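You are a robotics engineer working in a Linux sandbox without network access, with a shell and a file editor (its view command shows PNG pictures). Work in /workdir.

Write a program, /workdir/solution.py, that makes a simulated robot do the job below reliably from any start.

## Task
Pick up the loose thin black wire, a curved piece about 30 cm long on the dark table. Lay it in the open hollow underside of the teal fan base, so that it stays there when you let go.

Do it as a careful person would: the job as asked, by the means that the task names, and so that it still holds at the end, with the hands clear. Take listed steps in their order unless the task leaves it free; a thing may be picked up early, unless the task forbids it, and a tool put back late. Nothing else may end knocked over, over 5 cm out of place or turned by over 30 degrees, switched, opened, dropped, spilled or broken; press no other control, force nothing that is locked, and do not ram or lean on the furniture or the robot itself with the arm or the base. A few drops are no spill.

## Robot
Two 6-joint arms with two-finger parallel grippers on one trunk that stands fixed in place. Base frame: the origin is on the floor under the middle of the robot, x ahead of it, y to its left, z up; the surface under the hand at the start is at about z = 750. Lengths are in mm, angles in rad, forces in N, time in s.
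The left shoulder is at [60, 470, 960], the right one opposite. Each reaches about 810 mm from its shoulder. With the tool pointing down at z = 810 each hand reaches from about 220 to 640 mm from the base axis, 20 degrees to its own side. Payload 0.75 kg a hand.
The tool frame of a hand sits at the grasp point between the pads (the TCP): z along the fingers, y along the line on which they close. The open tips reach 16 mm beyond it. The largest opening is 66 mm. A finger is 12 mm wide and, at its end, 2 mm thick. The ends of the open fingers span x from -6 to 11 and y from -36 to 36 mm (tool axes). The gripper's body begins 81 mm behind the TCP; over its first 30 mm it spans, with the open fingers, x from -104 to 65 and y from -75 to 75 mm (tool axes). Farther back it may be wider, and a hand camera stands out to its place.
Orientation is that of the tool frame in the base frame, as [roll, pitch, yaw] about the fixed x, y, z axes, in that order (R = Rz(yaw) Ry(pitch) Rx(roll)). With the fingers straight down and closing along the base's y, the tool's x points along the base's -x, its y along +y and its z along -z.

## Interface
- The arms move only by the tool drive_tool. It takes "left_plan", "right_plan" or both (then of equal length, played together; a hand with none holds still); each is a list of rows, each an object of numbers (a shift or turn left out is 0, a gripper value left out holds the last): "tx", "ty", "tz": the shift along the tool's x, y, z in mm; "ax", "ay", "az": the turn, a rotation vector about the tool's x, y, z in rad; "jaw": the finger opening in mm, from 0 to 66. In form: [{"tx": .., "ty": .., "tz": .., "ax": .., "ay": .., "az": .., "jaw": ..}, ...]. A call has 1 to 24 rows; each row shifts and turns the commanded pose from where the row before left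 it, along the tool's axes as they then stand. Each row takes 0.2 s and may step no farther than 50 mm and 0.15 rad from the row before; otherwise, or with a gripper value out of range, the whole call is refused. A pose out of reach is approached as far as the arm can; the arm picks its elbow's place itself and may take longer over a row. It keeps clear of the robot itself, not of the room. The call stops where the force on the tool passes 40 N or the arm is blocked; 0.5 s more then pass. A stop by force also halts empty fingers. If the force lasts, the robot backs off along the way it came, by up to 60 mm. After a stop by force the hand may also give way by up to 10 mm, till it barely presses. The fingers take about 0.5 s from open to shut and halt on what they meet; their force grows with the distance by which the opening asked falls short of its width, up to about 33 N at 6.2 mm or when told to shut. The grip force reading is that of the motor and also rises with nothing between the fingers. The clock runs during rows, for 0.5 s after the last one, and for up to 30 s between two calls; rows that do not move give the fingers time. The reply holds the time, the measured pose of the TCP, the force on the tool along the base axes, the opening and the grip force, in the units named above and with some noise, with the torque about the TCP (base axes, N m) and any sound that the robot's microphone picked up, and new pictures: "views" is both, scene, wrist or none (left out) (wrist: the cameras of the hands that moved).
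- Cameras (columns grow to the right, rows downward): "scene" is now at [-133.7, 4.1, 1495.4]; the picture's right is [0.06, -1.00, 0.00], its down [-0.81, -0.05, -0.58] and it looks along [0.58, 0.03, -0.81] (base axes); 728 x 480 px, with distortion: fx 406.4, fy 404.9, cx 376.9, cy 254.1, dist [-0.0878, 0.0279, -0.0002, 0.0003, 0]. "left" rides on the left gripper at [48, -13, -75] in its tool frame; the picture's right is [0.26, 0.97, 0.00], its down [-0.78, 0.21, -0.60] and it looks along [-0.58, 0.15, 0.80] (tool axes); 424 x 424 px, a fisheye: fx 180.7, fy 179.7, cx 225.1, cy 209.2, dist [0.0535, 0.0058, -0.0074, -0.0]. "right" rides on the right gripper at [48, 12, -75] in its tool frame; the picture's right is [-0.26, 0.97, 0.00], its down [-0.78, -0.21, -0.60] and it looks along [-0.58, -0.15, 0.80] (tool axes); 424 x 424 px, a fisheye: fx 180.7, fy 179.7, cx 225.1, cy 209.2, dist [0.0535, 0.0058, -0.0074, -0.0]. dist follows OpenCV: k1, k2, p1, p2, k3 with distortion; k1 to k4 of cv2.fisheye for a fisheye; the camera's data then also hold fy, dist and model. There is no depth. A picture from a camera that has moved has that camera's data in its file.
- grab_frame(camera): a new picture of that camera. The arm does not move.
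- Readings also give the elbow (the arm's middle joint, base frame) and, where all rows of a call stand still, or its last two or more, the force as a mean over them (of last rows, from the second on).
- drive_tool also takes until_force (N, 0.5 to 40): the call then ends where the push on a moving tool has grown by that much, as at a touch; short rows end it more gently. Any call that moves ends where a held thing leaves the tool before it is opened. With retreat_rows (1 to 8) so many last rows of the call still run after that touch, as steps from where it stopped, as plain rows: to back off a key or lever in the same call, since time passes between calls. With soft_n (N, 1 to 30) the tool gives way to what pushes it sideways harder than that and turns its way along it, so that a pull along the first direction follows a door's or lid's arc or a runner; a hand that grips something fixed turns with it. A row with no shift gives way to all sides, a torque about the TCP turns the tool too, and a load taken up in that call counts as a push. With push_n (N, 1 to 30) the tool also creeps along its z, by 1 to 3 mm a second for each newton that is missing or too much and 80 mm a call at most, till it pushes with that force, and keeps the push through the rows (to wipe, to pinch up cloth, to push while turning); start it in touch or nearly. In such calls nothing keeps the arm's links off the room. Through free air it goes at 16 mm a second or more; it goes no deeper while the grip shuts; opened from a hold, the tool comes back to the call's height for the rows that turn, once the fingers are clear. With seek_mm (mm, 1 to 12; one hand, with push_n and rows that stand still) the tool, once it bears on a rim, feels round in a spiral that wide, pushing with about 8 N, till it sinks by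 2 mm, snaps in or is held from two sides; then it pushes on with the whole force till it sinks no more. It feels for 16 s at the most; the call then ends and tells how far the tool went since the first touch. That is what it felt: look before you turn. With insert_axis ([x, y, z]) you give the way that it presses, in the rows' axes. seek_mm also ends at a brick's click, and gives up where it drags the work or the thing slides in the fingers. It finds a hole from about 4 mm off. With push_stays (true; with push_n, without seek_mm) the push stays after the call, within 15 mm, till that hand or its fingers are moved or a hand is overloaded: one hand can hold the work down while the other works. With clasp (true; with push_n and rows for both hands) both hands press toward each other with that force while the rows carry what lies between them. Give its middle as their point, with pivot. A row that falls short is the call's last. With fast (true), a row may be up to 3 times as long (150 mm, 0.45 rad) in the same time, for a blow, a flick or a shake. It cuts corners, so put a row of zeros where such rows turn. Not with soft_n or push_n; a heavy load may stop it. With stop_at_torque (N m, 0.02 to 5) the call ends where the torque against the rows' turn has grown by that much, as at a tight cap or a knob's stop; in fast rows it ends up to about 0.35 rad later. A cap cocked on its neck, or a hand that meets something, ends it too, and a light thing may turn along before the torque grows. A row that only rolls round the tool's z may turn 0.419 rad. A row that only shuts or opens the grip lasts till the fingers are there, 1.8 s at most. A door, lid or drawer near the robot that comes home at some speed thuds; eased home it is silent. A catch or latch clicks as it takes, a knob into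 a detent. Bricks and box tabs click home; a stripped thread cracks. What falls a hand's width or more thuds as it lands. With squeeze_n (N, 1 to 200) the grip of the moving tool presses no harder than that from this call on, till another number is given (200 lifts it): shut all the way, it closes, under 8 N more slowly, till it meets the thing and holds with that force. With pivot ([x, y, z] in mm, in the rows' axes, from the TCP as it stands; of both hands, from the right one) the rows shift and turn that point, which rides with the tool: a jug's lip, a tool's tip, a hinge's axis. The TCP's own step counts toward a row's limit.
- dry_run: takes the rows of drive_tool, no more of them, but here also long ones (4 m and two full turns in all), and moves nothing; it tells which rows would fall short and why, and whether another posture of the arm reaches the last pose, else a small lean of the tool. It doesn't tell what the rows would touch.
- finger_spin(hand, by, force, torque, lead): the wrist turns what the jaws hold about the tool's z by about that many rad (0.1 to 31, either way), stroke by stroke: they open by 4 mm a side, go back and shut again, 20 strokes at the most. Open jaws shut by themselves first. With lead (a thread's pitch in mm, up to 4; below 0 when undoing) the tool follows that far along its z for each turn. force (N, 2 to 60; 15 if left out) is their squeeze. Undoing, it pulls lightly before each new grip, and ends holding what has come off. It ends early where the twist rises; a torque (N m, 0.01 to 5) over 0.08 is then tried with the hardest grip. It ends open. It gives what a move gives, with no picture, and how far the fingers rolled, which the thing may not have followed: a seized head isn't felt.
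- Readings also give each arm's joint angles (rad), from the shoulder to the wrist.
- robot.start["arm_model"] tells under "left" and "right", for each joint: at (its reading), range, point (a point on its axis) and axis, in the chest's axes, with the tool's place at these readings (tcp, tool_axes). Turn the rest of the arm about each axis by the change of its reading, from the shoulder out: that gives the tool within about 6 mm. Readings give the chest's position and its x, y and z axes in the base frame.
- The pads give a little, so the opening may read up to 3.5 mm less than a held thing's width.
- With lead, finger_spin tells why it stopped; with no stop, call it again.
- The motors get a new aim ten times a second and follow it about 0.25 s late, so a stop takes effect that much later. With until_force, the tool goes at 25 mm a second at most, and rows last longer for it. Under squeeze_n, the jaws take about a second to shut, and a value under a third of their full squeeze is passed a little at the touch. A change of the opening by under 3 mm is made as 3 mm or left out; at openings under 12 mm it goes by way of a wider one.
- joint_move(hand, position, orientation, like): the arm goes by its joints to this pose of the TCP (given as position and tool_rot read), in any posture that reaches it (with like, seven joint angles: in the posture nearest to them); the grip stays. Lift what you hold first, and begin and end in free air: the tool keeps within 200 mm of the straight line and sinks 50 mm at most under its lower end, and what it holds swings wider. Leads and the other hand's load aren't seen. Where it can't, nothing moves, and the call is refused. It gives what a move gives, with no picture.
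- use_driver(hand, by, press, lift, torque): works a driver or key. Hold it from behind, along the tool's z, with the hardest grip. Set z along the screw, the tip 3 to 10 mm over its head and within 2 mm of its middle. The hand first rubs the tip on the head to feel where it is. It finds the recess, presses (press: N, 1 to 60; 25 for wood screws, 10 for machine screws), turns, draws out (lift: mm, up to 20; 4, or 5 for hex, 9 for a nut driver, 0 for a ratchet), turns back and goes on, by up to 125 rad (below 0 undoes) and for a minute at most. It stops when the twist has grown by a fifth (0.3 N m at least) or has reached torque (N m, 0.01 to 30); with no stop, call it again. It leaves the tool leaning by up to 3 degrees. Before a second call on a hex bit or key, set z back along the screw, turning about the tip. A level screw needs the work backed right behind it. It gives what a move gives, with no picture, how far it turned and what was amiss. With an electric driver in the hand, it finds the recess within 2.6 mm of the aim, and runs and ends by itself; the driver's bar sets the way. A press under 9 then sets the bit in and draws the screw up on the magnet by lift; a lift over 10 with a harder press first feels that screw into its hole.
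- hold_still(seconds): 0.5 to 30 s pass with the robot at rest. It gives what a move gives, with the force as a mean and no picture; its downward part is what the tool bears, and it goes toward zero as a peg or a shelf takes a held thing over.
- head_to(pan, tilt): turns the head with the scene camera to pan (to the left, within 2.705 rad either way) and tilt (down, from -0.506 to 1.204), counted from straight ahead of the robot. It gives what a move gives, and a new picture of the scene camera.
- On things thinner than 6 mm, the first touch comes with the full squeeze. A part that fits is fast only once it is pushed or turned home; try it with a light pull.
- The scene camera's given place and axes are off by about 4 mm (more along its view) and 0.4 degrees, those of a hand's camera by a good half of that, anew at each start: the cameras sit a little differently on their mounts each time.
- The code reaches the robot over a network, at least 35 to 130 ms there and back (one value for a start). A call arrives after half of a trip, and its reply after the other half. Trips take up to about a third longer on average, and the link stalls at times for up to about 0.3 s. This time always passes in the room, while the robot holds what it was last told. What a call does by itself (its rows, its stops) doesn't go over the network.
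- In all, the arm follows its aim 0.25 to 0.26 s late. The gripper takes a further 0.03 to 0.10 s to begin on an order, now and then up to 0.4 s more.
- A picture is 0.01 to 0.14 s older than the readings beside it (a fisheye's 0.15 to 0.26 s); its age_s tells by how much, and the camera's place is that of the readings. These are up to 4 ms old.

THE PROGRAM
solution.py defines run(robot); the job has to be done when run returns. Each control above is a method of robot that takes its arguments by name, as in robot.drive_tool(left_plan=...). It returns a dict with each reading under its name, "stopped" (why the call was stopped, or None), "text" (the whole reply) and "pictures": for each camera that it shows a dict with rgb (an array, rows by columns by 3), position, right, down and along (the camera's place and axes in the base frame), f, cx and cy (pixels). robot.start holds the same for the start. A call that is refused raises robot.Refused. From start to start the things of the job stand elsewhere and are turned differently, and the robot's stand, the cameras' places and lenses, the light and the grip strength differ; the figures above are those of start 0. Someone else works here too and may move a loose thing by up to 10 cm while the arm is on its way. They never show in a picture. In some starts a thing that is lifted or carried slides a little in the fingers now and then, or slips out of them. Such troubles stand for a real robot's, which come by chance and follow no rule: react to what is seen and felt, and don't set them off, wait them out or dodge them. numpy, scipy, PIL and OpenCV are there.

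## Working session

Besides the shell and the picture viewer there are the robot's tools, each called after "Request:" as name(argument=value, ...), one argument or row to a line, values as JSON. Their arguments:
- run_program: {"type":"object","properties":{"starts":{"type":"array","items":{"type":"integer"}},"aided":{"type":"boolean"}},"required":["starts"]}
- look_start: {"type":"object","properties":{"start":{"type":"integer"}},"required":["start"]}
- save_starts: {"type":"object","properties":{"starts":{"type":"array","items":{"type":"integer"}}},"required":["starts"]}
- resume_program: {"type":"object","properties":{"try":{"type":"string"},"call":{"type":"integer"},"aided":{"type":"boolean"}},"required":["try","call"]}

Start 0 reads:
time_s: 0.0
left_position: [374.3, 378.3, 1080.0]
left_tool_rot: [3.14, -0.011, 3.14]
left_ft_force: [-0.1, -0.1, 0.3]
left_ft_torque: [0.03, 0.03, 0.03]
left_width: 65.9
left_grip_force: 0.1
left_joint angles: [0.283, -0.098, 0.0, 1.618, 0.0, 1.632, 0.281]
left_elbow: [89.0, 461.8, 1263.9]
right_position: [395.9, -470.9, 1036.9]
right_tool_rot: [-3.138, -0.007, 3.138]
right_ft_force: [0.5, 0.5, -0.4]
right_ft_torque: [0.02, 0.01, -0.01]
right_width: 65.9
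right_grip_force: 0.0
right_joint angles: [-0.002, -0.07, 0.0, 1.73, -0.003, 1.489, 0.002]
right_elbow: [99.1, -470.0, 1263.1]
chest position: [0.0, -0.0, 959.9]
chest axes: [[1.0, 0.0, 0.0], [0.0, 1.0, 0.0], [0.0, 0.0, 1.0]]
head pan, tilt: [0.056, 0.949]
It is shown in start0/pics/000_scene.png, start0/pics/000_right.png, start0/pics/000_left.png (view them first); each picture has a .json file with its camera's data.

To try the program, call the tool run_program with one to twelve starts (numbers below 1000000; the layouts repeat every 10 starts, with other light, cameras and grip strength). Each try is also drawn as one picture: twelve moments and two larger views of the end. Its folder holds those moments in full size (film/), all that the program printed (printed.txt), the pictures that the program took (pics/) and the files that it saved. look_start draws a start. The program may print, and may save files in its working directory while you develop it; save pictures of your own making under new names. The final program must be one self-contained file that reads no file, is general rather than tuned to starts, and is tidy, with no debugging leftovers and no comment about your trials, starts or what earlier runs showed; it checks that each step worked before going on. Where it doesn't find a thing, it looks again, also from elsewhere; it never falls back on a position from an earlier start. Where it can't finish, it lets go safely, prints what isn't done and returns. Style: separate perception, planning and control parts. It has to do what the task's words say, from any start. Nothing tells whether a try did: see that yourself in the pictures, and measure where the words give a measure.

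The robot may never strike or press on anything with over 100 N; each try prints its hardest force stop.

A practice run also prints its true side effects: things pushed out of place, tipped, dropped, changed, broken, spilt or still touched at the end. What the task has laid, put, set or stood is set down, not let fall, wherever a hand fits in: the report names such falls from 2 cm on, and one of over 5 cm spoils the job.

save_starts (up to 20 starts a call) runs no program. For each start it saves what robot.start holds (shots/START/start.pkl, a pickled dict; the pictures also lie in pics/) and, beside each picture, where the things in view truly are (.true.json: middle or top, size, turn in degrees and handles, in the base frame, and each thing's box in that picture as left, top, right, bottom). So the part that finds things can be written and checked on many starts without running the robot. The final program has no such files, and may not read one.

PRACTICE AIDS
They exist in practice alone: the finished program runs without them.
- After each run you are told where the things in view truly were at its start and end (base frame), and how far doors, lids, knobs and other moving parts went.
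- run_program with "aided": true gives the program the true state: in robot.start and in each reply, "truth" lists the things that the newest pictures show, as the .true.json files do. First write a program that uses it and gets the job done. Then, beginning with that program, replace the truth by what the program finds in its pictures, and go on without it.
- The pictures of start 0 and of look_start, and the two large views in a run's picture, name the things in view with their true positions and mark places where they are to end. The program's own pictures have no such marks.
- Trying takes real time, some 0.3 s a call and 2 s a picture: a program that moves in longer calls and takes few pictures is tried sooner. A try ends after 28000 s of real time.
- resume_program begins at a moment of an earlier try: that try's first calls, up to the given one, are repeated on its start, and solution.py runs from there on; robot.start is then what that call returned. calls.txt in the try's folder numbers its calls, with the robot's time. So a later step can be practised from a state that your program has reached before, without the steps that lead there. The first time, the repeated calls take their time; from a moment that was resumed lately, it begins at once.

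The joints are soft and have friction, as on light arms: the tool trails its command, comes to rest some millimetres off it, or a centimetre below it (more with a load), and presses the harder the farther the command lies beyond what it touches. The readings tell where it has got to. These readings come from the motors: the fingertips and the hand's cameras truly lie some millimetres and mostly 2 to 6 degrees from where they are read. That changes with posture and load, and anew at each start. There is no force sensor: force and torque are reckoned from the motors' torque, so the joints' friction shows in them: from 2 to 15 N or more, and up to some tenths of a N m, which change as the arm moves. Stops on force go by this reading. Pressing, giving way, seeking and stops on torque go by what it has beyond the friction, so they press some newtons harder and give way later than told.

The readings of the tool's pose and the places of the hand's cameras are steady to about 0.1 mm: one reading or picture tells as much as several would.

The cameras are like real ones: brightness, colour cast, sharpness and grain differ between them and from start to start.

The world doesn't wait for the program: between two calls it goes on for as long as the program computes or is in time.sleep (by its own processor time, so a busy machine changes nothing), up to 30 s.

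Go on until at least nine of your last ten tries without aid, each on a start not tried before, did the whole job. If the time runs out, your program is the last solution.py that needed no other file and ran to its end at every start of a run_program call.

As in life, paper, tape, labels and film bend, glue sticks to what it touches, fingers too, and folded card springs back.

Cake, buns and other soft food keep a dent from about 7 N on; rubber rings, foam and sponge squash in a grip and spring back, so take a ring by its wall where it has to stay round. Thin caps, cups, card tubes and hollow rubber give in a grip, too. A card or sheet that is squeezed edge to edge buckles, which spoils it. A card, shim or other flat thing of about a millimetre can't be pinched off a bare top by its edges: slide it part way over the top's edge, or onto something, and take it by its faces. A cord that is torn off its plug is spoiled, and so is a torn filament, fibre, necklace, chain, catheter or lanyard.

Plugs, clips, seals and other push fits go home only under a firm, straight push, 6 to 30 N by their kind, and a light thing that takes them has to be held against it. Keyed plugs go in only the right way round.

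```bash
cd /workdir; ls -laR . | head -60; cat start0/pics/*.json; nproc; python3 -c "import cv2,scipy,numpy;print(cv2.__version__,scipy.__version__,numpy.__version__)"; pip list 2>/dev/null
```

```text
.:
total 16
drwxr-xr-x  4 agent agent 4096 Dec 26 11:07 .
drwxr-xr-x 22 root  root  4096 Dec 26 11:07 ..
drwxr-xr-x  2 agent agent 4096 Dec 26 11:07 pics
drwxr-xr-x  3 agent agent 4096 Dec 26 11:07 start0

./pics:
total 8
drwxr-xr-x 2 agent agent 4096 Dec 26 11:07 .
drwxr-xr-x 4 agent agent 4096 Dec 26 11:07 ..

./start0:
total 12
drwxr-xr-x 3 agent agent 4096 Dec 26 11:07 .
drwxr-xr-x 4 agent agent 4096 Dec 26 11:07 ..
drwxr-xr-x 2 agent agent 4096 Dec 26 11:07 pics

./start0/pics:
total 944
drwxr-xr-x 2 agent agent   4096 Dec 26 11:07 .
drwxr-xr-x 3 agent agent   4096 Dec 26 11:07 ..
-rw-r--r-- 1 agent agent    269 Jan  1  1970 000_left.json
-rw-r--r-- 1 agent agent 226738 Jan  1  1970 000_left.png
-rw-r--r-- 1 agent agent    271 Jan  1  1970 000_right.json
-rw-r--r-- 1 agent agent 249016 Jan  1  1970 000_right.png
-rw-r--r-- 1 agent agent    274 Jan  1  1970 000_scene.json
-rw-r--r-- 1 agent agent 466601 Jan  1  1970 000_scene.png
{"position": [327.4, 365.6, 1156.4], "right": [-0.2552, 0.9669, 0.004], "down": [0.7818, 0.2039, 0.5893], "along": [0.5689, 0.1536, -0.8079], "f": 180.7, "cx": 225.1, "cy": 209.2, "fy": 179.7, "dist": [0.0535, 0.0058, -0.0074, -0.0], "model": "fisheye", "age_s": 0.216}{"position": [349.1, -459.5, 1112.3], "right": [0.2576, 0.9662, -0.0056], "down": [0.7802, -0.2046, 0.5912], "along": [0.57, -0.1567, -0.8066], "f": 180.7, "cx": 225.1, "cy": 209.2, "fy": 179.7, "dist": [0.0535, 0.0058, -0.0074, -0.0], "model": "fisheye", "age_s": 0.249}{"position": [-133.7, 4.1, 1495.4], "right": [0.0558, -0.9984, 0.0], "down": [-0.8116, -0.0453, -0.5825], "along":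 [0.5816, 0.0325, -0.8128], "f": 406.4, "cx": 376.9, "cy": 254.1, "fy": 404.9, "dist": [-0.0878, 0.0279, -0.0002, 0.0003, 0], "model": "radial", "age_s": 0.096}2
4.12.0 1.16.1 2.3.5
```

View /workdir/start0/pics/000_scene.png

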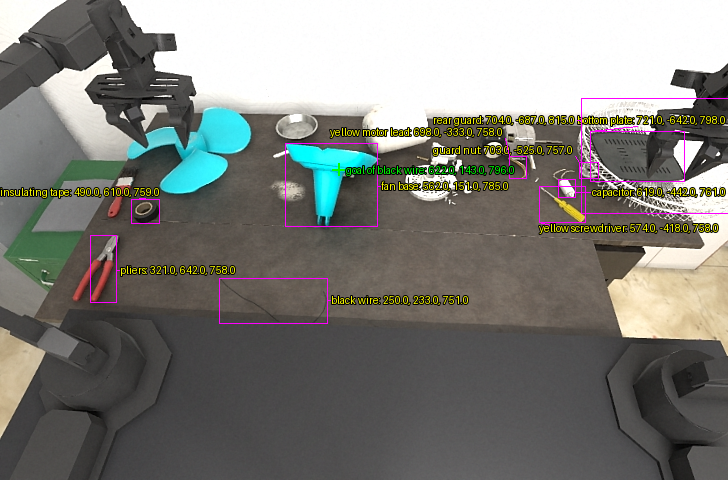

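View /workdir/start0/pics/000_right.png

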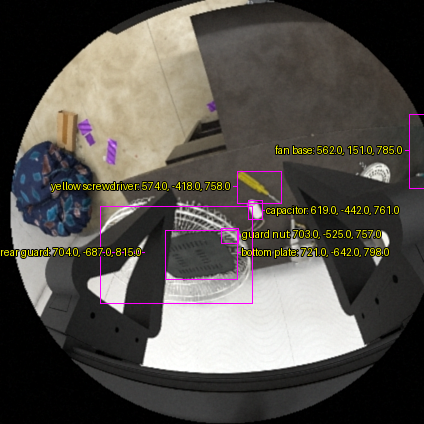

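View /workdir/start0/pics/000_left.png

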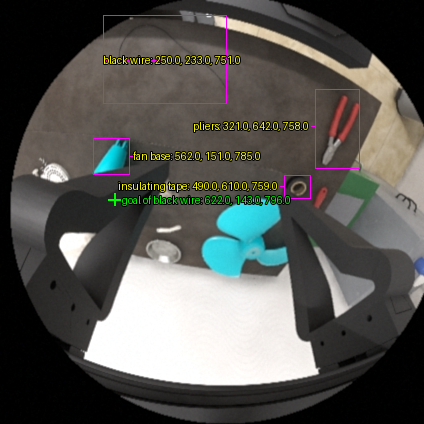

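Request:
save_starts(
  starts=[0,1,2,3,4,5,6,7,8,9,10,11,12,13,14,15,16,17,18,19],
)

```text
shots/0: start.pkl, pics/000_scene.true.json, pics/000_right.true.json, pics/000_left.true.json
shots/1: start.pkl, pics/000_scene.true.json, pics/000_right.true.json, pics/000_left.true.json
shots/2: start.pkl, pics/000_scene.true.json, pics/000_right.true.json, pics/000_left.true.json
shots/3: start.pkl, pics/000_scene.true.json, pics/000_right.true.json, pics/000_left.true.json
shots/4: start.pkl, pics/000_scene.true.json, pics/000_right.true.json, pics/000_left.true.json
shots/5: start.pkl, pics/000_scene.true.json, pics/000_right.true.json, pics/000_left.true.json
shots/6: start.pkl, pics/000_scene.true.json, pics/000_right.true.json, pics/000_left.true.json
shots/7: start.pkl, pics/000_scene.true.json, pics/000_right.true.json, pics/000_left.true.json
shots/8: start.pkl, pics/000_scene.true.json, pics/000_right.true.json, pics/000_left.true.json
shots/9: start.pkl, pics/000_scene.true.json, pics/000_right.true.json, pics/000_left.true.json
shots/10: start.pkl, pics/000_scene.true.json, pics/000_right.true.json, pics/000_left.true.json
shots/11: start.pkl, pics/000_scene.true.json, pics/000_right.true.json, pics/000_left.true.json
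shots/12: start.pkl, pics/000_scene.true.json, pics/000_right.true.json, pics/000_left.true.json
shots/13: start.pkl, pics/000_scene.true.json, pics/000_right.true.json, pics/000_left.true.json
shots/14: start.pkl, pics/000_scene.true.json, pics/000_right.true.json, pics/000_left.true.json
shots/15: start.pkl, pics/000_scene.true.json, pics/000_right.true.json, pics/000_left.true.json
shots/16: start.pkl, pics/000_scene.true.json, pics/000_right.true.json, pics/000_left.true.json
shots/17: start.pkl, pics/000_scene.true.json, pics/000_right.true.json, pics/000_left.true.json
shots/18: start.pkl, pics/000_scene.true.json, pics/000_right.true.json, pics/000_left.true.json
shots/19: start.pkl, pics/000_scene.true.json, pics/000_right.true.json, pics/000_left.true.json
```

```bash
cd /workdir; ls shots/0 shots/0/pics; cat shots/0/pics/000_scene.true.json; python3 -c "
import pickle
s=pickle.load(open('shots/0/start.pkl','rb'))
def show(d,ind=0):
    for k,v in d.items():
        if isinstance(v,dict): print(' '*ind,k); show(v,ind+2)
        elif hasattr(v,'shape') and v.size>20: print(' '*ind,k,v.shape,v.dtype)
        else: print(' '*ind,k,repr(v))
show(s)
"
python3 -c "
import json
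for i in range(20):
    t=json.load(open(f'shots/{i}/pics/000_scene.true.json'))
    t=t if isinstance(t,list) else t.get('things',t)
    print(i,[x for x in t if 'wire' in str(x) or 'fan base' in str(x)])
"
```

```text
shots/0:
pics
start.pkl

shots/0/pics:
000_left.json
000_left.png
000_left.true.json
000_right.json
000_right.png
000_right.true.json
000_scene.json
000_scene.png
000_scene.true.json
{"time_s": 0.0, "things": [{"name": "black wire", "centre": [250.0, 233.0, 751.0], "corners": [[314.0, 371.0, 751.0], [314.0, 371.0, 751.0], [215.0, 155.0, 751.0], [293.0, 139.0, 751.0]], "top_z": 752.0, "box": [219, 278, 327, 323]}, {"name": "fan base", "centre": [562.0, 151.0, 785.0], "size": [238.0, 190.0, 175.0], "yaw": -7.0, "tilt": 44, "foot_top_z": [640.0, 931.0], "box": [285, 143, 377, 226]}, {"name": "yellow screwdriver", "centre": [574.0, -418.0, 758.0], "size": [18.0, 18.0, 138.0], "yaw": -51.0, "tilt": 90, "foot_top_z": [747.0, 770.0], "box": [539, 186, 585, 222]}, {"name": "capacitor", "centre": [619.0, -442.0, 761.0], "size": [56.0, 41.0, 24.0], "yaw": -14.0, "tilt": 15, "foot_top_z": [741.0, 781.0], "box": [558, 179, 575, 197]}, {"name": "insulating tape", "centre": [490.0, 610.0, 759.0], "size": [62.0, 62.0, 19.0], "yaw": -90.0, "tilt": 0, "foot_top_z": [750.0, 769.0], "box": [131, 199, 159, 223]}, {"name": "pliers", "centre": [321.0, 642.0, 758.0], "size": [173.0, 40.0, 16.0], "yaw": 0.0, "tilt": 1, "foot_top_z": [748.0, 767.0], "handles": [[281.0, 650.0, 757.0]], "box": [90, 235, 116, 302]}, {"name": "guard nut", "centre": [703.0, -525.0, 757.0], "size": [47.0, 45.0, 14.0], "yaw": -90.0, "tilt": 0, "foot_top_z": [750.0, 765.0], "box": [579, 162, 598, 178]}, {"name": "yellow motor lead", "centre": [698.0, -333.0, 758.0], "corners": [[731.0, -310.0, 766.0], [731.0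, -310.0, 766.0], [662.0, -336.0, 751.0], [673.0, -345.0, 754.0]], "top_z": 766.0, "box": [509, 156, 526, 178]}, {"name": "bottom plate", "centre": [721.0, -642.0, 798.0], "size": [230.0, 181.0, 2.0], "yaw": -83.0, "tilt": 5, "foot_top_z": [785.0, 812.0], "box": [590, 131, 684, 181]}, {"name": "rear guard", "centre": [704.0, -687.0, 815.0], "size": [412.0, 412.0, 62.0], "yaw": -90.0, "tilt": 0, "foot_top_z": [784.0, 846.0], "box": [581, 98, 752, 213]}]} stopped None
 text 'time_s: 0.0\nleft_position: [374.3, 378.3, 1080.0]\nleft_tool_rot: [3.14, -0.011, 3.14]\nleft_ft_force: [-0.1, -0.1, 0.3]\nleft_ft_torque: [0.03, 0.03, 0.03]\nleft_width: 65.9\nleft_grip_force: 0.1\nleft_joint angles: [0.283, -0.098, 0.0, 1.618, 0.0, 1.632, 0.281]\nleft_elbow: [89.0, 461.8, 1263.9]\nright_position: [395.9, -470.9, 1036.9]\nright_tool_rot: [-3.138, -0.007, 3.138]\nright_ft_force: [0.5, 0.5, -0.4]\nright_ft_torque: [0.02, 0.01, -0.01]\nright_width: 65.9\nright_grip_force: 0.0\nright_joint angles: [-0.002, -0.07, 0.0, 1.73, -0.003, 1.489, 0.002]\nright_elbow: [99.1, -470.0, 1263.1]\nchest position: [0.0, -0.0, 959.9]\nchest axes: [[1.0, 0.0, 0.0], [0.0, 1.0, 0.0], [0.0, 0.0, 1.0]]\nhead pan, tilt: [0.056, 0.949]'
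 time_s 0.0
 left_position [374.3, 378.3, 1080.0]
 left_tool_rot [3.14, -0.011, 3.14]
 left_ft_force [-0.1, -0.1, 0.3]
 left_ft_torque [0.03, 0.03, 0.03]
 left_width 65.9
 left_grip_force 0.1
 left_joint angles [0.283, -0.098, 0.0, 1.618, 0.0, 1.632, 0.281]
 left_elbow [89.0, 461.8, 1263.9]
 right_position [395.9, -470.9, 1036.9]
 right_tool_rot [-3.138, -0.007, 3.138]
 right_ft_force [0.5, 0.5, -0.4]
 right_ft_torque [0.02, 0.01, -0.01]
 right_width 65.9
 right_grip_force 0.0
 right_joint angles [-0.002, -0.07, 0.0, 1.73, -0.003, 1.489, 0.002]
 right_elbow [99.1, -470.0, 1263.1]
 chest position [0.0, -0.0, 959.9]
 chest axes [[1.0, 0.0, 0.0], [0.0, 1.0, 0.0], [0.0, 0.0, 1.0]]
 head pan, tilt [0.056, 0.949]
 pictures
   scene
     position array([-133.7,    4.1, 1495.4])
     right array([ 0.0558, -0.9984,  0.    ])
     down array([-0.8116, -0.0453, -0.5825])
     along array([ 0.5816,  0.0325, -0.8128])
     f 406.4
     cx 376.9
     cy 254.1
     fy 404.9
     dist array([-0.0878,  0.0279, -0.0002,  0.0003,  0.    ])
     model 'radial'
     age_s 0.096
     rgb (480, 728, 3) uint8
   right
     position array([ 349.1, -459.5, 1112.3])
     right array([ 0.2576,  0.9662, -0.0056])
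     down array([ 0.7802, -0.2046,  0.5912])
     along array([ 0.57  , -0.1567, -0.8066])
     f 180.7
     cx 225.1
     cy 209.2
     fy 179.7
     dist array([ 0.0535,  0.0058, -0.0074, -0.    ])
     model 'fisheye'
     age_s 0.249
     rgb (424, 424, 3) uint8
   left
     position array([ 327.4,  365.6, 1156.4])
     right array([-0.2552,  0.9669,  0.004 ])
     down array([0.7818, 0.2039, 0.5893])
     along array([ 0.5689,  0.1536, -0.8079])
     f 180.7
     cx 225.1
     cy 209.2
     fy 179.7
     dist array([ 0.0535,  0.0058, -0.0074, -0.    ])
     model 'fisheye'
     age_s 0.216
     rgb (424, 424, 3) uint8
 arm_model
   left
     at [0.28292, -0.09844, 0.0, 1.61809, 0.0007, 1.63258, 0.2803]
     range [[-3.05433, 3.05433], [-1.81514, 1.22173], [0.0, 0.0], [0.03491, 3.10669], [-3.05433, 3.05433], [-1.8326, 2.19911], [-3.05433, 3.05433]]
     point [[60.0, 470.0, -48.1], [60.0, 470.0, 0.0], [60.0, 470.0, 0.0], [88.6, 461.7, 304.4], [280.4, 405.9, 314.6], [376.3, 378.1, 319.7], [375.2, 378.3, 215.0]]
     axis [[0.0, 0.0, -1.0], [0.2791, 0.9602, 0.0], [0.0, 0.0, 0.0], [0.2791, 0.9602, 0.0], [-0.959, 0.2788, -0.0511], [0.2792, 0.9602, -0.0008], [0.0105, -0.0022, 0.9999]]
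     slides [False, False, False, False, False, False, False]
     tcp [374.3, 378.5, 120.0]
     tool_axes [[-1.0, 0.0019, 0.0097], [0.0019, 1.0, 0.0022], [-0.0097, 0.0022, -1.0]]
   right
     at [-0.0014, -0.06912, 0.0, 1.7298, -0.00279, 1.48929, 0.00105]
     range [[-3.05433, 3.05433], [-1.81514, 1.22173], [0.0, 0.0], [0.03491, 3.10669], [-3.05433, 3.05433], [-1.8326, 2.19911], [-3.05433, 3.05433]]
     point [[60.0, -470.0, -48.0], [60.0, -470.0, 0.0], [60.0, -470.0, 0.0], [98.7, -470.1, 303.4], [297.9, -470.3, 285.4], [397.5, -470.5, 276.4], [396.6, -470.8, 171.7]]
     axis [[0.0, 0.0, 1.0], [0.0014, 1.0, 0.0], [0.0, 0.0, 0.0], [0.0014, 1.0, 0.0], [0.996, -0.0014, -0.0898], [0.0012, 1.0, -0.0029], [-0.0084, -0.0029, -1.0]]
     slides [False, False, False, False, False, False, False]
     tcp [395.9, -471.0, 76.7]
     tool_axes [[-1.0, 0.003, 0.0076], [0.003, 1.0, -0.0029], [-0.0076, -0.0029, -1.0]]
0 [{'name': 'black wire', 'centre': [250.0, 233.0, 751.0], 'corners': [[314.0, 371.0, 751.0], [314.0, 371.0, 751.0], [215.0, 155.0, 751.0], [293.0, 139.0, 751.0]], 'top_z': 752.0, 'box': [219, 278, 327, 323]}, {'name': 'fan base', 'centre': [562.0, 151.0, 785.0], 'size': [238.0, 190.0, 175.0], 'yaw': -7.0, 'tilt': 44, 'foot_top_z': [640.0, 931.0], 'box': [285, 143, 377, 226]}]
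1 [{'name': 'black wire', 'centre': [300.0, 183.0, 751.0], 'corners': [[364.0, 321.0, 751.0], [364.0, 321.0, 751.0], [265.0, 105.0, 751.0], [343.0, 89.0, 751.0]], 'top_z': 752.0, 'box': [364, 258, 446, 321]}, {'name': 'fan base', 'centre': [535.0, 103.0, 785.0], 'size': [238.0, 190.0, 175.0], 'yaw': 172.0, 'tilt': 44, 'foot_top_z': [640.0, 931.0], 'box': [412, 178, 510, 286]}]
2 [{'name': 'black wire', 'centre': [300.0, 233.0, 751.0], 'corners': [[364.0, 371.0, 751.0], [364.0, 371.0, 751.0], [265.0, 155.0, 751.0], [343.0, 139.0, 751.0]], 'top_z': 752.0, 'box': [227, 337, 325, 380]}, {'name': 'fan base', 'centre': [474.0, 188.0, 785.0], 'size': [238.0, 190.0, 175.0], 'yaw': -176.0, 'tilt': 44, 'foot_top_z': [640.0, 931.0], 'box': [259, 244, 343, 349]}]
3 [{'name': 'black wire', 'centre': [300.0, 183.0, 751.0], 'corners': [[365.0, 321.0, 751.0], [365.0, 321.0, 751.0], [265.0, 105.0, 751.0], [343.0, 89.0, 751.0]], 'top_z': 752.0, 'box': [278, 301, 386, 362]}, {'name': 'fan base', 'centre': [547.0, 140.0, 785.0], 'size': [238.0, 190.0, 175.0], 'yaw': -176.0, 'tilt': 44, 'foot_top_z': [640.0, 931.0], 'box': [328, 184, 421, 298]}]
4 [{'name': 'black wire', 'centre': [250.0, 233.0, 751.0], 'corners': [[315.0, 371.0, 751.0], [315.0, 371.0, 751.0], [215.0, 155.0, 751.0], [293.0, 139.0, 751.0]], 'top_z': 752.0, 'box': [348, 273, 429, 342]}, {'name': 'fan base', 'centre': [544.0, 145.0, 785.0], 'size': [238.0, 190.0, 175.0], 'yaw': -11.0, 'tilt': 44, 'foot_top_z': [640.0, 931.0], 'box': [441, 186, 512, 268]}]
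5 [{'name': 'black wire', 'centre': [250.0, 233.0, 751.0], 'corners': [[314.0, 371.0, 751.0], [314.0, 371.0, 751.0], [215.0, 155.0, 751.0], [293.0, 139.0, 751.0]], 'top_z': 752.0, 'box': [339, 237, 426, 306]}, {'name': 'fan base', 'centre': [481.0, 188.0, 785.0], 'size': [238.0, 190.0, 175.0], 'yaw': 166.0, 'tilt': 44, 'foot_top_z': [640.0, 931.0], 'box': [376, 143, 486, 265]}]
6 [{'name': 'black wire', 'centre': [250.0, 183.0, 751.0], 'corners': [[315.0, 321.0, 751.0], [315.0, 321.0, 751.0], [215.0, 105.0, 751.0], [293.0, 89.0, 751.0]], 'top_z': 752.0, 'box': [265, 312, 367, 365]}, {'name': 'fan base', 'centre': [476.0, 138.0, 785.0], 'size': [238.0, 190.0, 175.0], 'yaw': -7.0, 'tilt': 44, 'foot_top_z': [640.0, 931.0], 'box': [314, 214, 403, 296]}]
7 [{'name': 'black wire', 'centre': [250.0, 183.0, 751.0], 'corners': [[315.0, 321.0, 751.0], [315.0, 321.0, 751.0], [215.0, 105.0, 751.0], [293.0, 89.0, 751.0]], 'top_z': 752.0, 'box': [322, 225, 404, 278]}, {'name': 'fan base', 'centre': [428.0, 46.0, 785.0], 'size': [238.0, 190.0, 175.0], 'yaw': 83.0, 'tilt': 44, 'foot_top_z': [640.0, 931.0], 'box': [372, 153, 466, 233]}]
8 [{'name': 'black wire', 'centre': [250.0, 283.0, 751.0], 'corners': [[314.0, 421.0, 751.0], [314.0, 421.0, 751.0], [215.0, 205.0, 751.0], [293.0, 189.0, 751.0]], 'top_z': 752.0, 'box': [322, 295, 400, 359]}, {'name': 'fan base', 'centre': [473.0, 180.0, 785.0], 'size': [238.0, 190.0, 175.0], 'yaw': -89.0, 'tilt': 44, 'foot_top_z': [640.0, 931.0], 'box': [394, 218, 487, 323]}]
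9 [{'name': 'black wire', 'centre': [250.0, 283.0, 751.0], 'corners': [[314.0, 421.0, 751.0], [314.0, 421.0, 751.0], [215.0, 205.0, 751.0], [293.0, 189.0, 751.0]], 'top_z': 752.0, 'box': [317, 318, 409, 396]}, {'name': 'fan base', 'centre': [516.0, 193.0, 785.0], 'size': [238.0, 190.0, 175.0], 'yaw': 3.0, 'tilt': 44, 'foot_top_z': [640.0, 931.0], 'box': [414, 233, 500, 323]}]
10 [{'name': 'black wire', 'centre': [250.0, 233.0, 751.0], 'corners': [[314.0, 371.0, 751.0], [314.0, 371.0, 751.0], [215.0, 155.0, 751.0], [293.0, 139.0, 751.0]], 'top_z': 752.0, 'box': [242, 307, 343, 360]}, {'name': 'fan base', 'centre': [562.0, 151.0, 785.0], 'size': [238.0, 190.0, 175.0], 'yaw': -7.0, 'tilt': 44, 'foot_top_z': [640.0, 931.0], 'box': [315, 184, 400, 264]}]
11 [{'name': 'black wire', 'centre': [300.0, 183.0, 751.0], 'corners': [[365.0, 321.0, 751.0], [365.0, 321.0, 751.0], [265.0, 105.0, 751.0], [343.0, 89.0, 751.0]], 'top_z': 752.0, 'box': [232, 253, 322, 285]}, {'name': 'fan base', 'centre': [535.0, 103.0, 785.0], 'size': [238.0, 190.0, 175.0], 'yaw': 172.0, 'tilt': 44, 'foot_top_z': [640.0, 931.0], 'box': [266, 144, 341, 238]}]
12 [{'name': 'black wire', 'centre': [300.0, 233.0, 751.0], 'corners': [[364.0, 371.0, 751.0], [364.0, 371.0, 751.0], [265.0, 155.0, 751.0], [343.0, 139.0, 751.0]], 'top_z': 752.0, 'box': [343, 271, 430, 340]}, {'name': 'fan base', 'centre': [474.0, 188.0, 785.0], 'size': [238.0, 190.0, 175.0], 'yaw': -176.0, 'tilt': 44, 'foot_top_z': [640.0, 931.0], 'box': [376, 197, 480, 317]}]
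13 [{'name': 'black wire', 'centre': [300.0, 183.0, 751.0], 'corners': [[364.0, 321.0, 751.0], [364.0, 321.0, 751.0], [265.0, 105.0, 751.0], [343.0, 89.0, 751.0]], 'top_z': 752.0, 'box': [326, 254, 405, 305]}, {'name': 'fan base', 'centre': [547.0, 141.0, 785.0], 'size': [238.0, 190.0, 175.0], 'yaw': -176.0, 'tilt': 44, 'foot_top_z': [640.0, 931.0], 'box': [365, 169, 440, 260]}]
14 [{'name': 'black wire', 'centre': [250.0, 233.0, 751.0], 'corners': [[315.0, 371.0, 751.0], [315.0, 371.0, 751.0], [215.0, 155.0, 751.0], [293.0, 139.0, 751.0]], 'top_z': 752.0, 'box': [267, 305, 360, 360]}, {'name': 'fan base', 'centre': [544.0, 145.0, 785.0], 'size': [238.0, 190.0, 175.0], 'yaw': -11.0, 'tilt': 44, 'foot_top_z': [640.0, 931.0], 'box': [342, 198, 407, 276]}]
15 [{'name': 'black wire', 'centre': [250.0, 233.0, 751.0], 'corners': [[314.0, 371.0, 751.0], [314.0, 371.0, 751.0], [215.0, 155.0, 751.0], [293.0, 139.0, 751.0]], 'top_z': 752.0, 'box': [273, 317, 364, 371]}, {'name': 'fan base', 'centre': [481.0, 188.0, 785.0], 'size': [238.0, 190.0, 175.0], 'yaw': 166.0, 'tilt': 44, 'foot_top_z': [640.0, 931.0], 'box': [305, 216, 396, 325]}]
16 [{'name': 'black wire', 'centre': [250.0, 183.0, 751.0], 'corners': [[314.0, 321.0, 751.0], [314.0, 321.0, 751.0], [215.0, 105.0, 751.0], [293.0, 89.0, 751.0]], 'top_z': 752.0, 'box': [355, 279, 451, 356]}, {'name': 'fan base', 'centre': [476.0, 138.0, 785.0], 'size': [238.0, 190.0, 175.0], 'yaw': -7.0, 'tilt': 44, 'foot_top_z': [640.0, 931.0], 'box': [428, 191, 505, 285]}]
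17 [{'name': 'black wire', 'centre': [250.0, 183.0, 751.0], 'corners': [[314.0, 321.0, 751.0], [314.0, 321.0, 751.0], [215.0, 105.0, 751.0], [293.0, 89.0, 751.0]], 'top_z': 752.0, 'box': [206, 320, 313, 358]}, {'name': 'fan base', 'centre': [428.0, 46.0, 785.0], 'size': [238.0, 190.0, 175.0], 'yaw': 83.0, 'tilt': 44, 'foot_top_z': [640.0, 931.0], 'box': [261, 207, 364, 297]}]
18 [{'name': 'black wire', 'centre': [250.0, 283.0, 751.0], 'corners': [[314.0, 421.0, 751.0], [314.0, 421.0, 751.0], [215.0, 205.0, 751.0], [293.0, 189.0, 751.0]], 'top_z': 752.0, 'box': [236, 326, 331, 380]}, {'name': 'fan base', 'centre': [473.0, 180.0, 785.0], 'size': [238.0, 190.0, 175.0], 'yaw': -89.0, 'tilt': 44, 'foot_top_z': [640.0, 931.0], 'box': [311, 216, 408, 317]}]
19 [{'name': 'black wire', 'centre': [250.0, 283.0, 751.0], 'corners': [[314.0, 421.0, 751.0], [314.0, 421.0, 751.0], [215.0, 205.0, 751.0], [293.0, 189.0, 751.0]], 'top_z': 752.0, 'box': [252, 325, 341, 380]}, {'name': 'fan base', 'centre': [516.0, 193.0, 785.0], 'size': [238.0, 190.0, 175.0], 'yaw': 3.0, 'tilt': 44, 'foot_top_z': [640.0, 931.0], 'box': [322, 235, 399, 308]}]
```

```bash
cd /workdir; mkdir -p tmp; cat > tmp/m1.py <<'E'
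import pickle,numpy as np,cv2,json
ims=[]
for i in range(10):
    s=pickle.load(open(f'shots/{i}/start.pkl','rb'))
    t=json.load(open(f'shots/{i}/pics/000_scene.true.json'))['things']
    b=[x for x in t if x['name']=='fan base'][0]['box']
    cx,cy=(b[0]+b[2])//2,(b[1]+b[3])//2
    im=s['pictures']['scene']['rgb'][cy-70:cy+70,cx-70:cx+70]
    im=cv2.resize(im,None,fx=2.7,fy=2.7,interpolation=cv2.INTER_CUBIC)
    cv2.putText(im,str(i),(5,20),0,0.7,(255,0,0),2)
    ims.append(im)
cv2.imwrite('tmp/m1.png',np.vstack([np.hstack(ims[:5]),np.hstack(ims[5:])])[...,::-1])
ims=[pickle.load(open(f'shots/{i}/start.pkl','rb'))['pictures']['scene']['rgb'] for i in [1,2,7,8]]
cv2.imwrite('tmp/m2.png',np.vstack([np.hstack(ims[:2]),np.hstack(ims[2:])])[...,::-1])
E
python3 tmp/m1.py
```

```text
(no output)
```

View /workdir/tmp/m1.png

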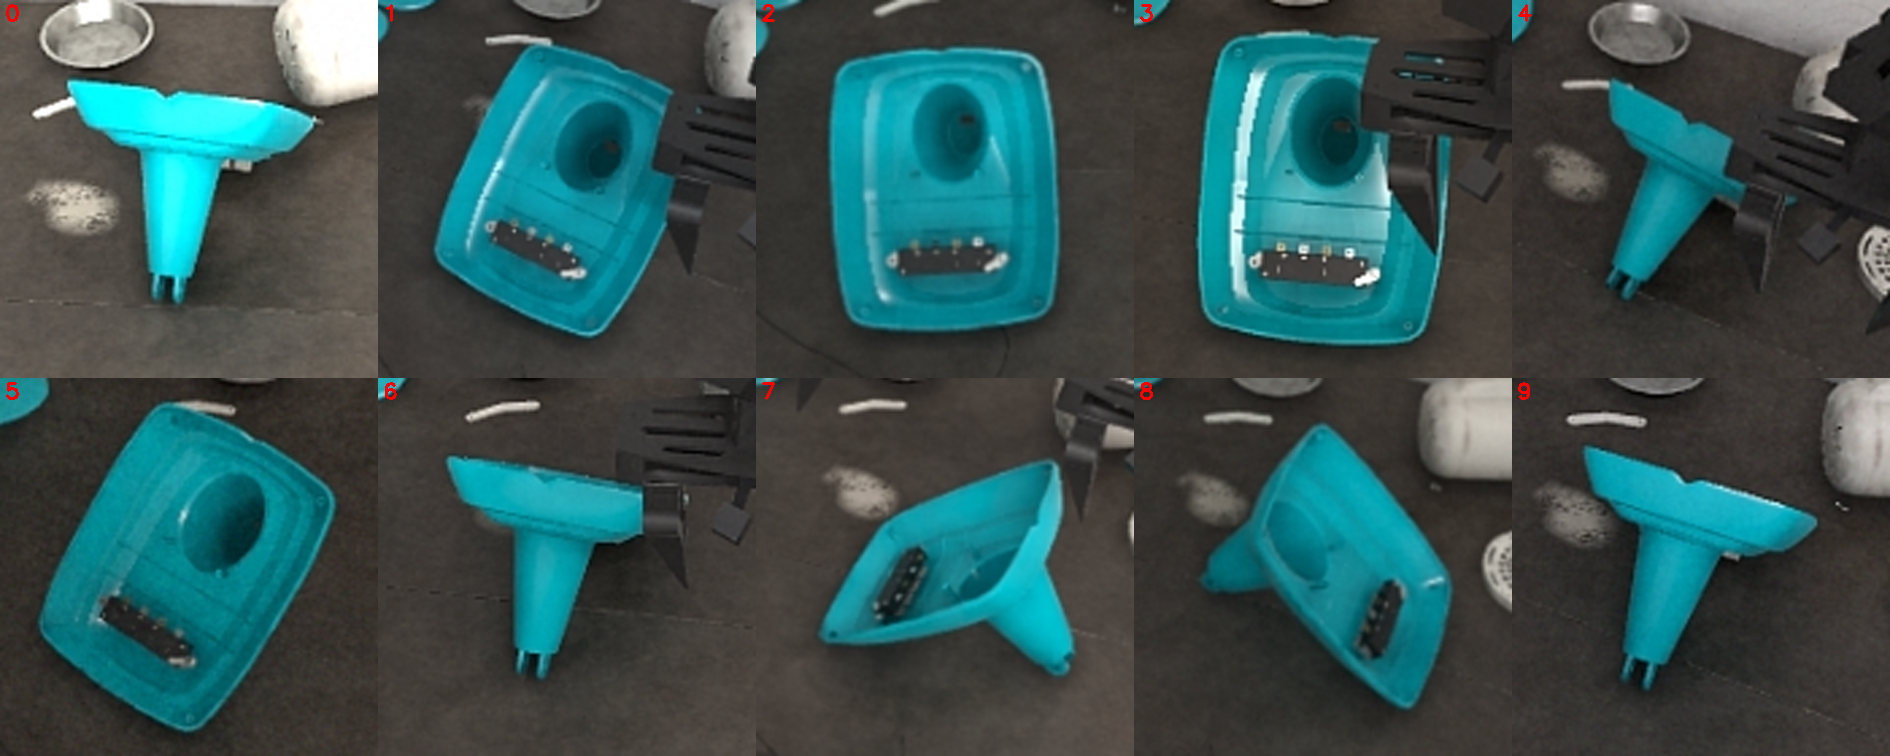

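View /workdir/tmp/m2.png

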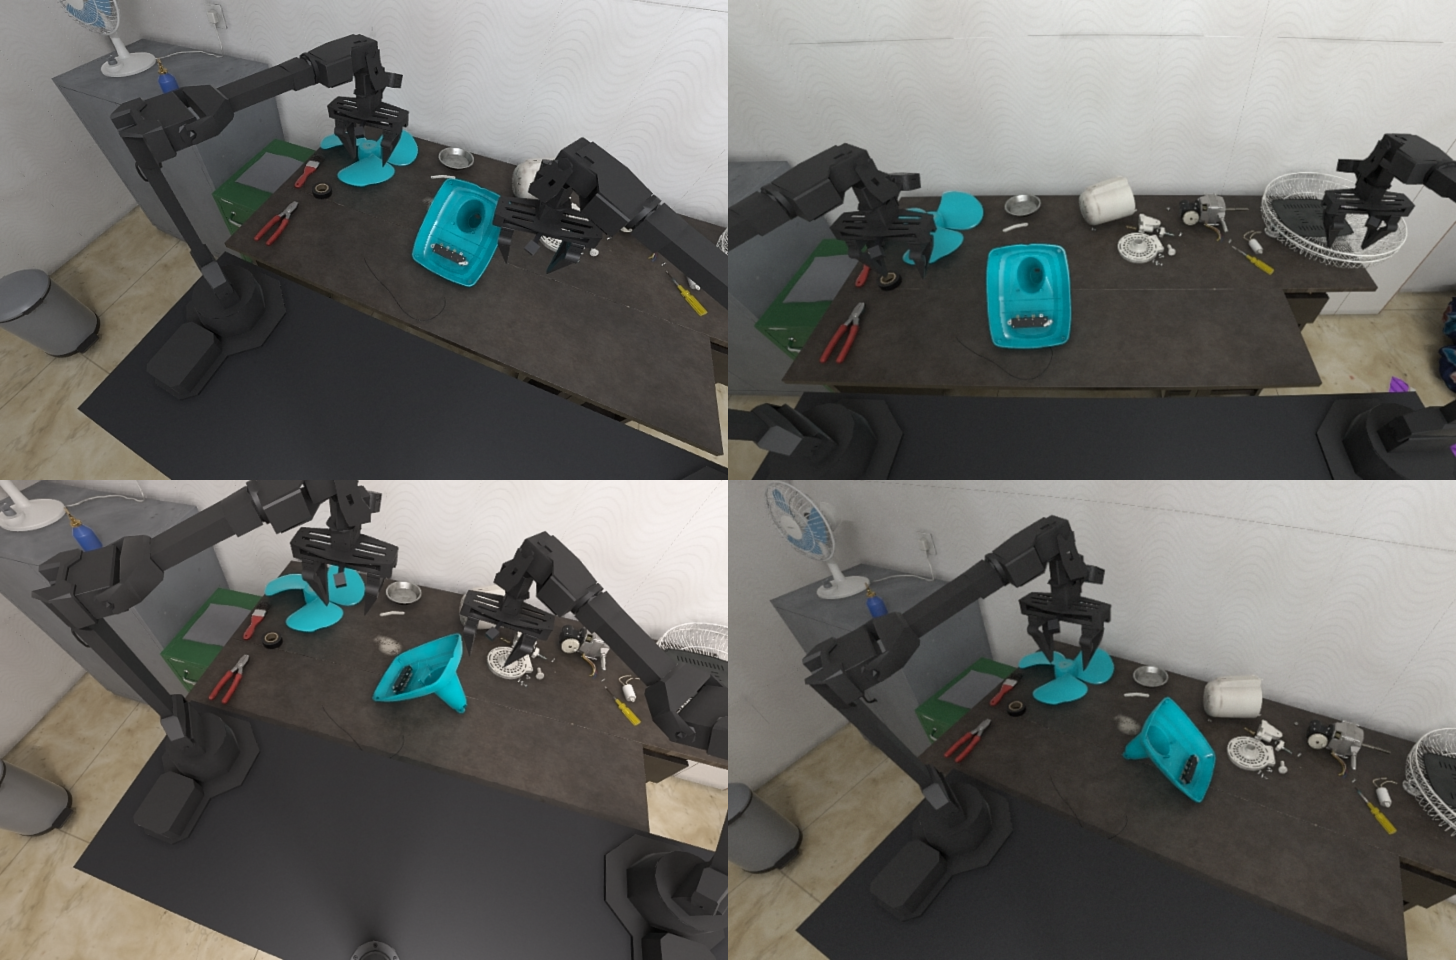

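Request:
look_start(
  start=2,
)

```text
time_s: 0.0
left_position: [289.6, 342.3, 1069.9]
left_tool_rot: [3.137, -0.005, 3.14]
left_ft_force: [0.1, 0.3, 0.5]
left_ft_torque: [-0.02, 0.06, 0.0]
left_width: 65.9
left_grip_force: 0.1
left_joint angles: [0.51, -0.312, 0.0, 1.862, -0.002, 1.599, 0.508]
left_elbow: [29.1, 487.2, 1264.1]
right_position: [396.0, -469.2, 1037.4]
right_tool_rot: [3.14, -0.007, -3.138]
right_ft_force: [0.3, 0.4, 0.0]
right_ft_torque: [0.0, 0.0, -0.02]
right_width: 65.9
right_grip_force: 0.1
right_joint angles: [0.002, -0.07, 0.0, 1.728, 0.002, 1.491, -0.003]
right_elbow: [99.1, -469.9, 1262.9]
chest position: [-0.1, -0.0, 960.3]
chest axes: [[1.0, 0.0, 0.0], [0.0, 1.0, 0.0], [0.0, 0.0, 1.0]]
head pan, tilt: [0.003, 0.771]
pictures: runs/002_start2/pics/000_scene.png, runs/002_start2/pics/000_right.png, runs/002_start2/pics/000_left.png
```

Request:
look_start(
  start=7,
)

```text
time_s: 0.0
left_position: [282.2, 214.9, 1137.9]
left_tool_rot: [3.134, -0.007, -3.141]
left_ft_force: [0.6, -0.5, 0.6]
left_ft_torque: [0.02, 0.01, -0.04]
left_width: 65.9
left_grip_force: 0.0
left_joint angles: [0.853, -0.031, 0.0, 1.347, 0.0, 1.838, 0.853]
left_elbow: [93.0, 431.8, 1262.0]
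right_position: [350.7, -47.4, 1036.7]
right_tool_rot: [-3.129, -0.009, -3.14]
right_ft_force: [-1.5, -2.1, -1.4]
right_ft_torque: [0.09, -0.02, 0.0]
right_width: 65.9
right_grip_force: 0.1
right_joint angles: [0.969, 0.627, 0.0, 0.717, 0.0, 1.815, 0.967]
right_elbow: [187.2, -285.0, 1167.9]
chest position: [0.1, -0.0, 960.1]
chest axes: [[1.0, -0.0002, 0.0], [0.0002, 1.0, 0.0], [0.0, 0.0, 1.0]]
head pan, tilt: [0.314, 1.044]
pictures: runs/003_start7/pics/000_scene.png, runs/003_start7/pics/000_right.png, runs/003_start7/pics/000_left.png
```

View /workdir/runs/002_start2/pics/000_scene.png

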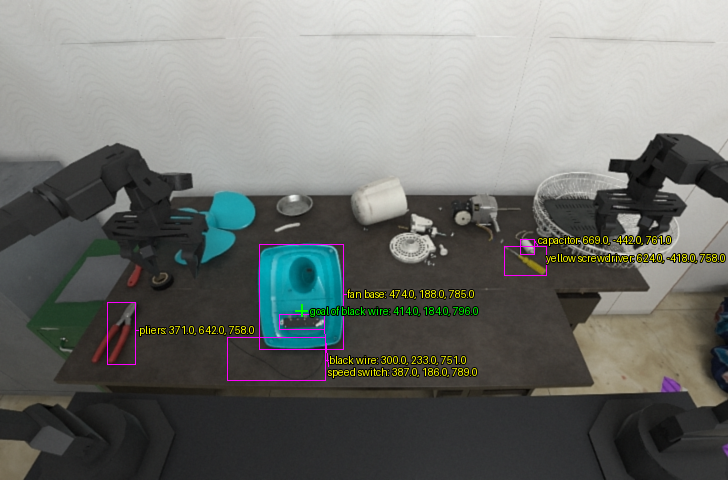

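View /workdir/runs/003_start7/pics/000_scene.png

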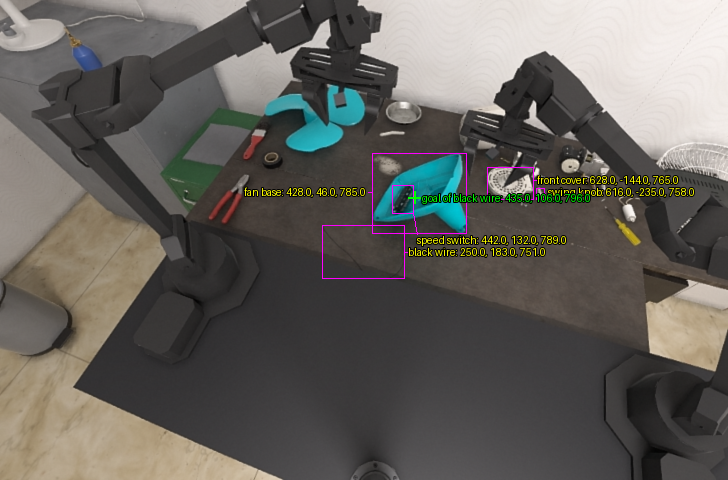

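View /workdir/runs/002_start2/pics/000_left.png

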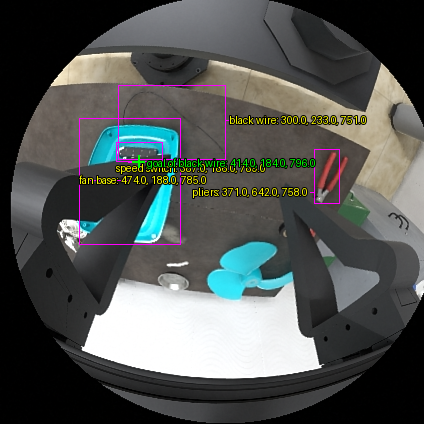

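```bash
cd /workdir; cat > tmp/cam.py <<'E'
import numpy as np,cv2,pickle,json
def project(c,P):
    P=np.asarray(P,float); d=P-np.asarray(c['position'])
    x=d@np.asarray(c['right']);y=d@np.asarray(c['down']);z=d@np.asarray(c['along'])
    k=c['dist']
    if c['model']=='fisheye':
        r=np.hypot(x,y)+1e-9;th=np.arctan2(r,z);t2=th*th
        s=th*(1+t2*(k[0]+t2*(k[1]+t2*(k[2]+t2*k[3]))))/r
        u,v=x*s,y*s
    else:
        z=np.maximum(z,1e-3);a,b=x/z,y/z;r2=np.minimum(a*a+b*b,3)
        g=1+r2*(k[0]+r2*(k[1]+r2*k[4]))
        u=a*g+2*k[2]*a*b+k[3]*(r2+2*a*a);v=b*g+k[2]*(r2+2*b*b)+2*k[3]*a*b
    return np.stack([c['f']*u+c['cx'],c['fy']*v+c['cy']],-1)
def rays(c,uv):
    uv=np.asarray(uv,float)
    u=(uv[...,0]-c['cx'])/c['f'];v=(uv[...,1]-c['cy'])/c['fy'];k=c['dist']
    if c['model']=='fisheye':
        rd=np.hypot(u,v)+1e-9;th=rd.copy()
        for _ in range(12):
            t2=th*th;th=rd/(1+t2*(k[0]+t2*(k[1]+t2*(k[2]+t2*k[3]))))
        d=np.stack([np.sin(th)*u/rd,np.sin(th)*v/rd,np.cos(th)],-1)
    else:
        a,b=u.copy(),v.copy()
        for _ in range(12):
            r2=a*a+b*b;g=1+r2*(k[0]+r2*(k[1]+r2*k[4]))
            a,b=(u-2*k[2]*a*b-k[3]*(r2+2*a*a))/g,(v-k[2]*(r2+2*b*b)-2*k[3]*a*b)/g
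        d=np.stack([a,b,np.ones_like(a)],-1);d/=np.linalg.norm(d,axis=-1,keepdims=True)
    return d@np.array([c['right'],c['down'],c['along']])
def top(c,x0,x1,y0,y1,z=751,res=1.):
    X,Y=np.meshgrid(np.arange(x1,x0,-res),np.arange(y1,y0,-res),indexing='ij')
    uv=project(c,np.stack([X,Y,np.full_like(X,z)],-1)).astype(np.float32)
    return cv2.remap(c['rgb'],uv[...,0],uv[...,1],cv2.INTER_CUBIC)
def start(i): return pickle.load(open(f'/workdir/shots/{i}/start.pkl','rb'))
def truth(i,cam='scene'): return {t['name']:t for t in json.load(open(f'/workdir/shots/{i}/pics/000_{cam}.true.json'))['things']}
def load(p):
    c=json.load(open(p.replace('.png','.json')));c['rgb']=cv2.imread(p)[...,::-1].copy();return c
E
cat > tmp/m1.py <<'E'
from cam import *
ims=[]
for i in range(12):
    s=start(i)
    t=top(s['pictures']['scene'],150.,450.,30.,480.)
    t=np.clip(t.astype(float)*2,0,255).astype(np.uint8)
    ims.append(t)
cv2.imwrite('m1.png',np.vstack([np.hstack(ims[i:i+3]) for i in range(0,12,3)])[...,::-1])
E
cd tmp; python3 m1.py; cat ../shots/2/pics/000_scene.true.json
```

```text
{"time_s": 0.0, "things": [{"name": "black wire", "centre": [300.0, 233.0, 751.0], "corners": [[364.0, 371.0, 751.0], [364.0, 371.0, 751.0], [265.0, 155.0, 751.0], [343.0, 139.0, 751.0]], "top_z": 752.0, "box": [227, 337, 325, 380]}, {"name": "fan base", "centre": [474.0, 188.0, 785.0], "size": [238.0, 190.0, 175.0], "yaw": -176.0, "tilt": 44, "foot_top_z": [640.0, 931.0], "box": [259, 244, 343, 349]}, {"name": "speed switch", "centre": [387.0, 186.0, 789.0], "size": [29.0, 105.0, 14.0], "yaw": -176.0, "tilt": 44, "foot_top_z": [773.0, 804.0], "box": [279, 314, 324, 329]}, {"name": "yellow screwdriver", "centre": [624.0, -418.0, 758.0], "size": [18.0, 18.0, 138.0], "yaw": -51.0, "tilt": 90, "foot_top_z":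 [747.0, 770.0], "box": [504, 246, 546, 275]}, {"name": "capacitor", "centre": [669.0, -442.0, 761.0], "size": [56.0, 41.0, 24.0], "yaw": -14.0, "tilt": 15, "foot_top_z": [741.0, 781.0], "box": [520, 239, 534, 254]}, {"name": "pliers", "centre": [371.0, 642.0, 758.0], "size": [173.0, 40.0, 16.0], "yaw": 0.0, "tilt": 1, "foot_top_z": [748.0, 767.0], "handles": [[331.0, 650.0, 757.0]], "box": [107, 302, 135, 364]}]}
```

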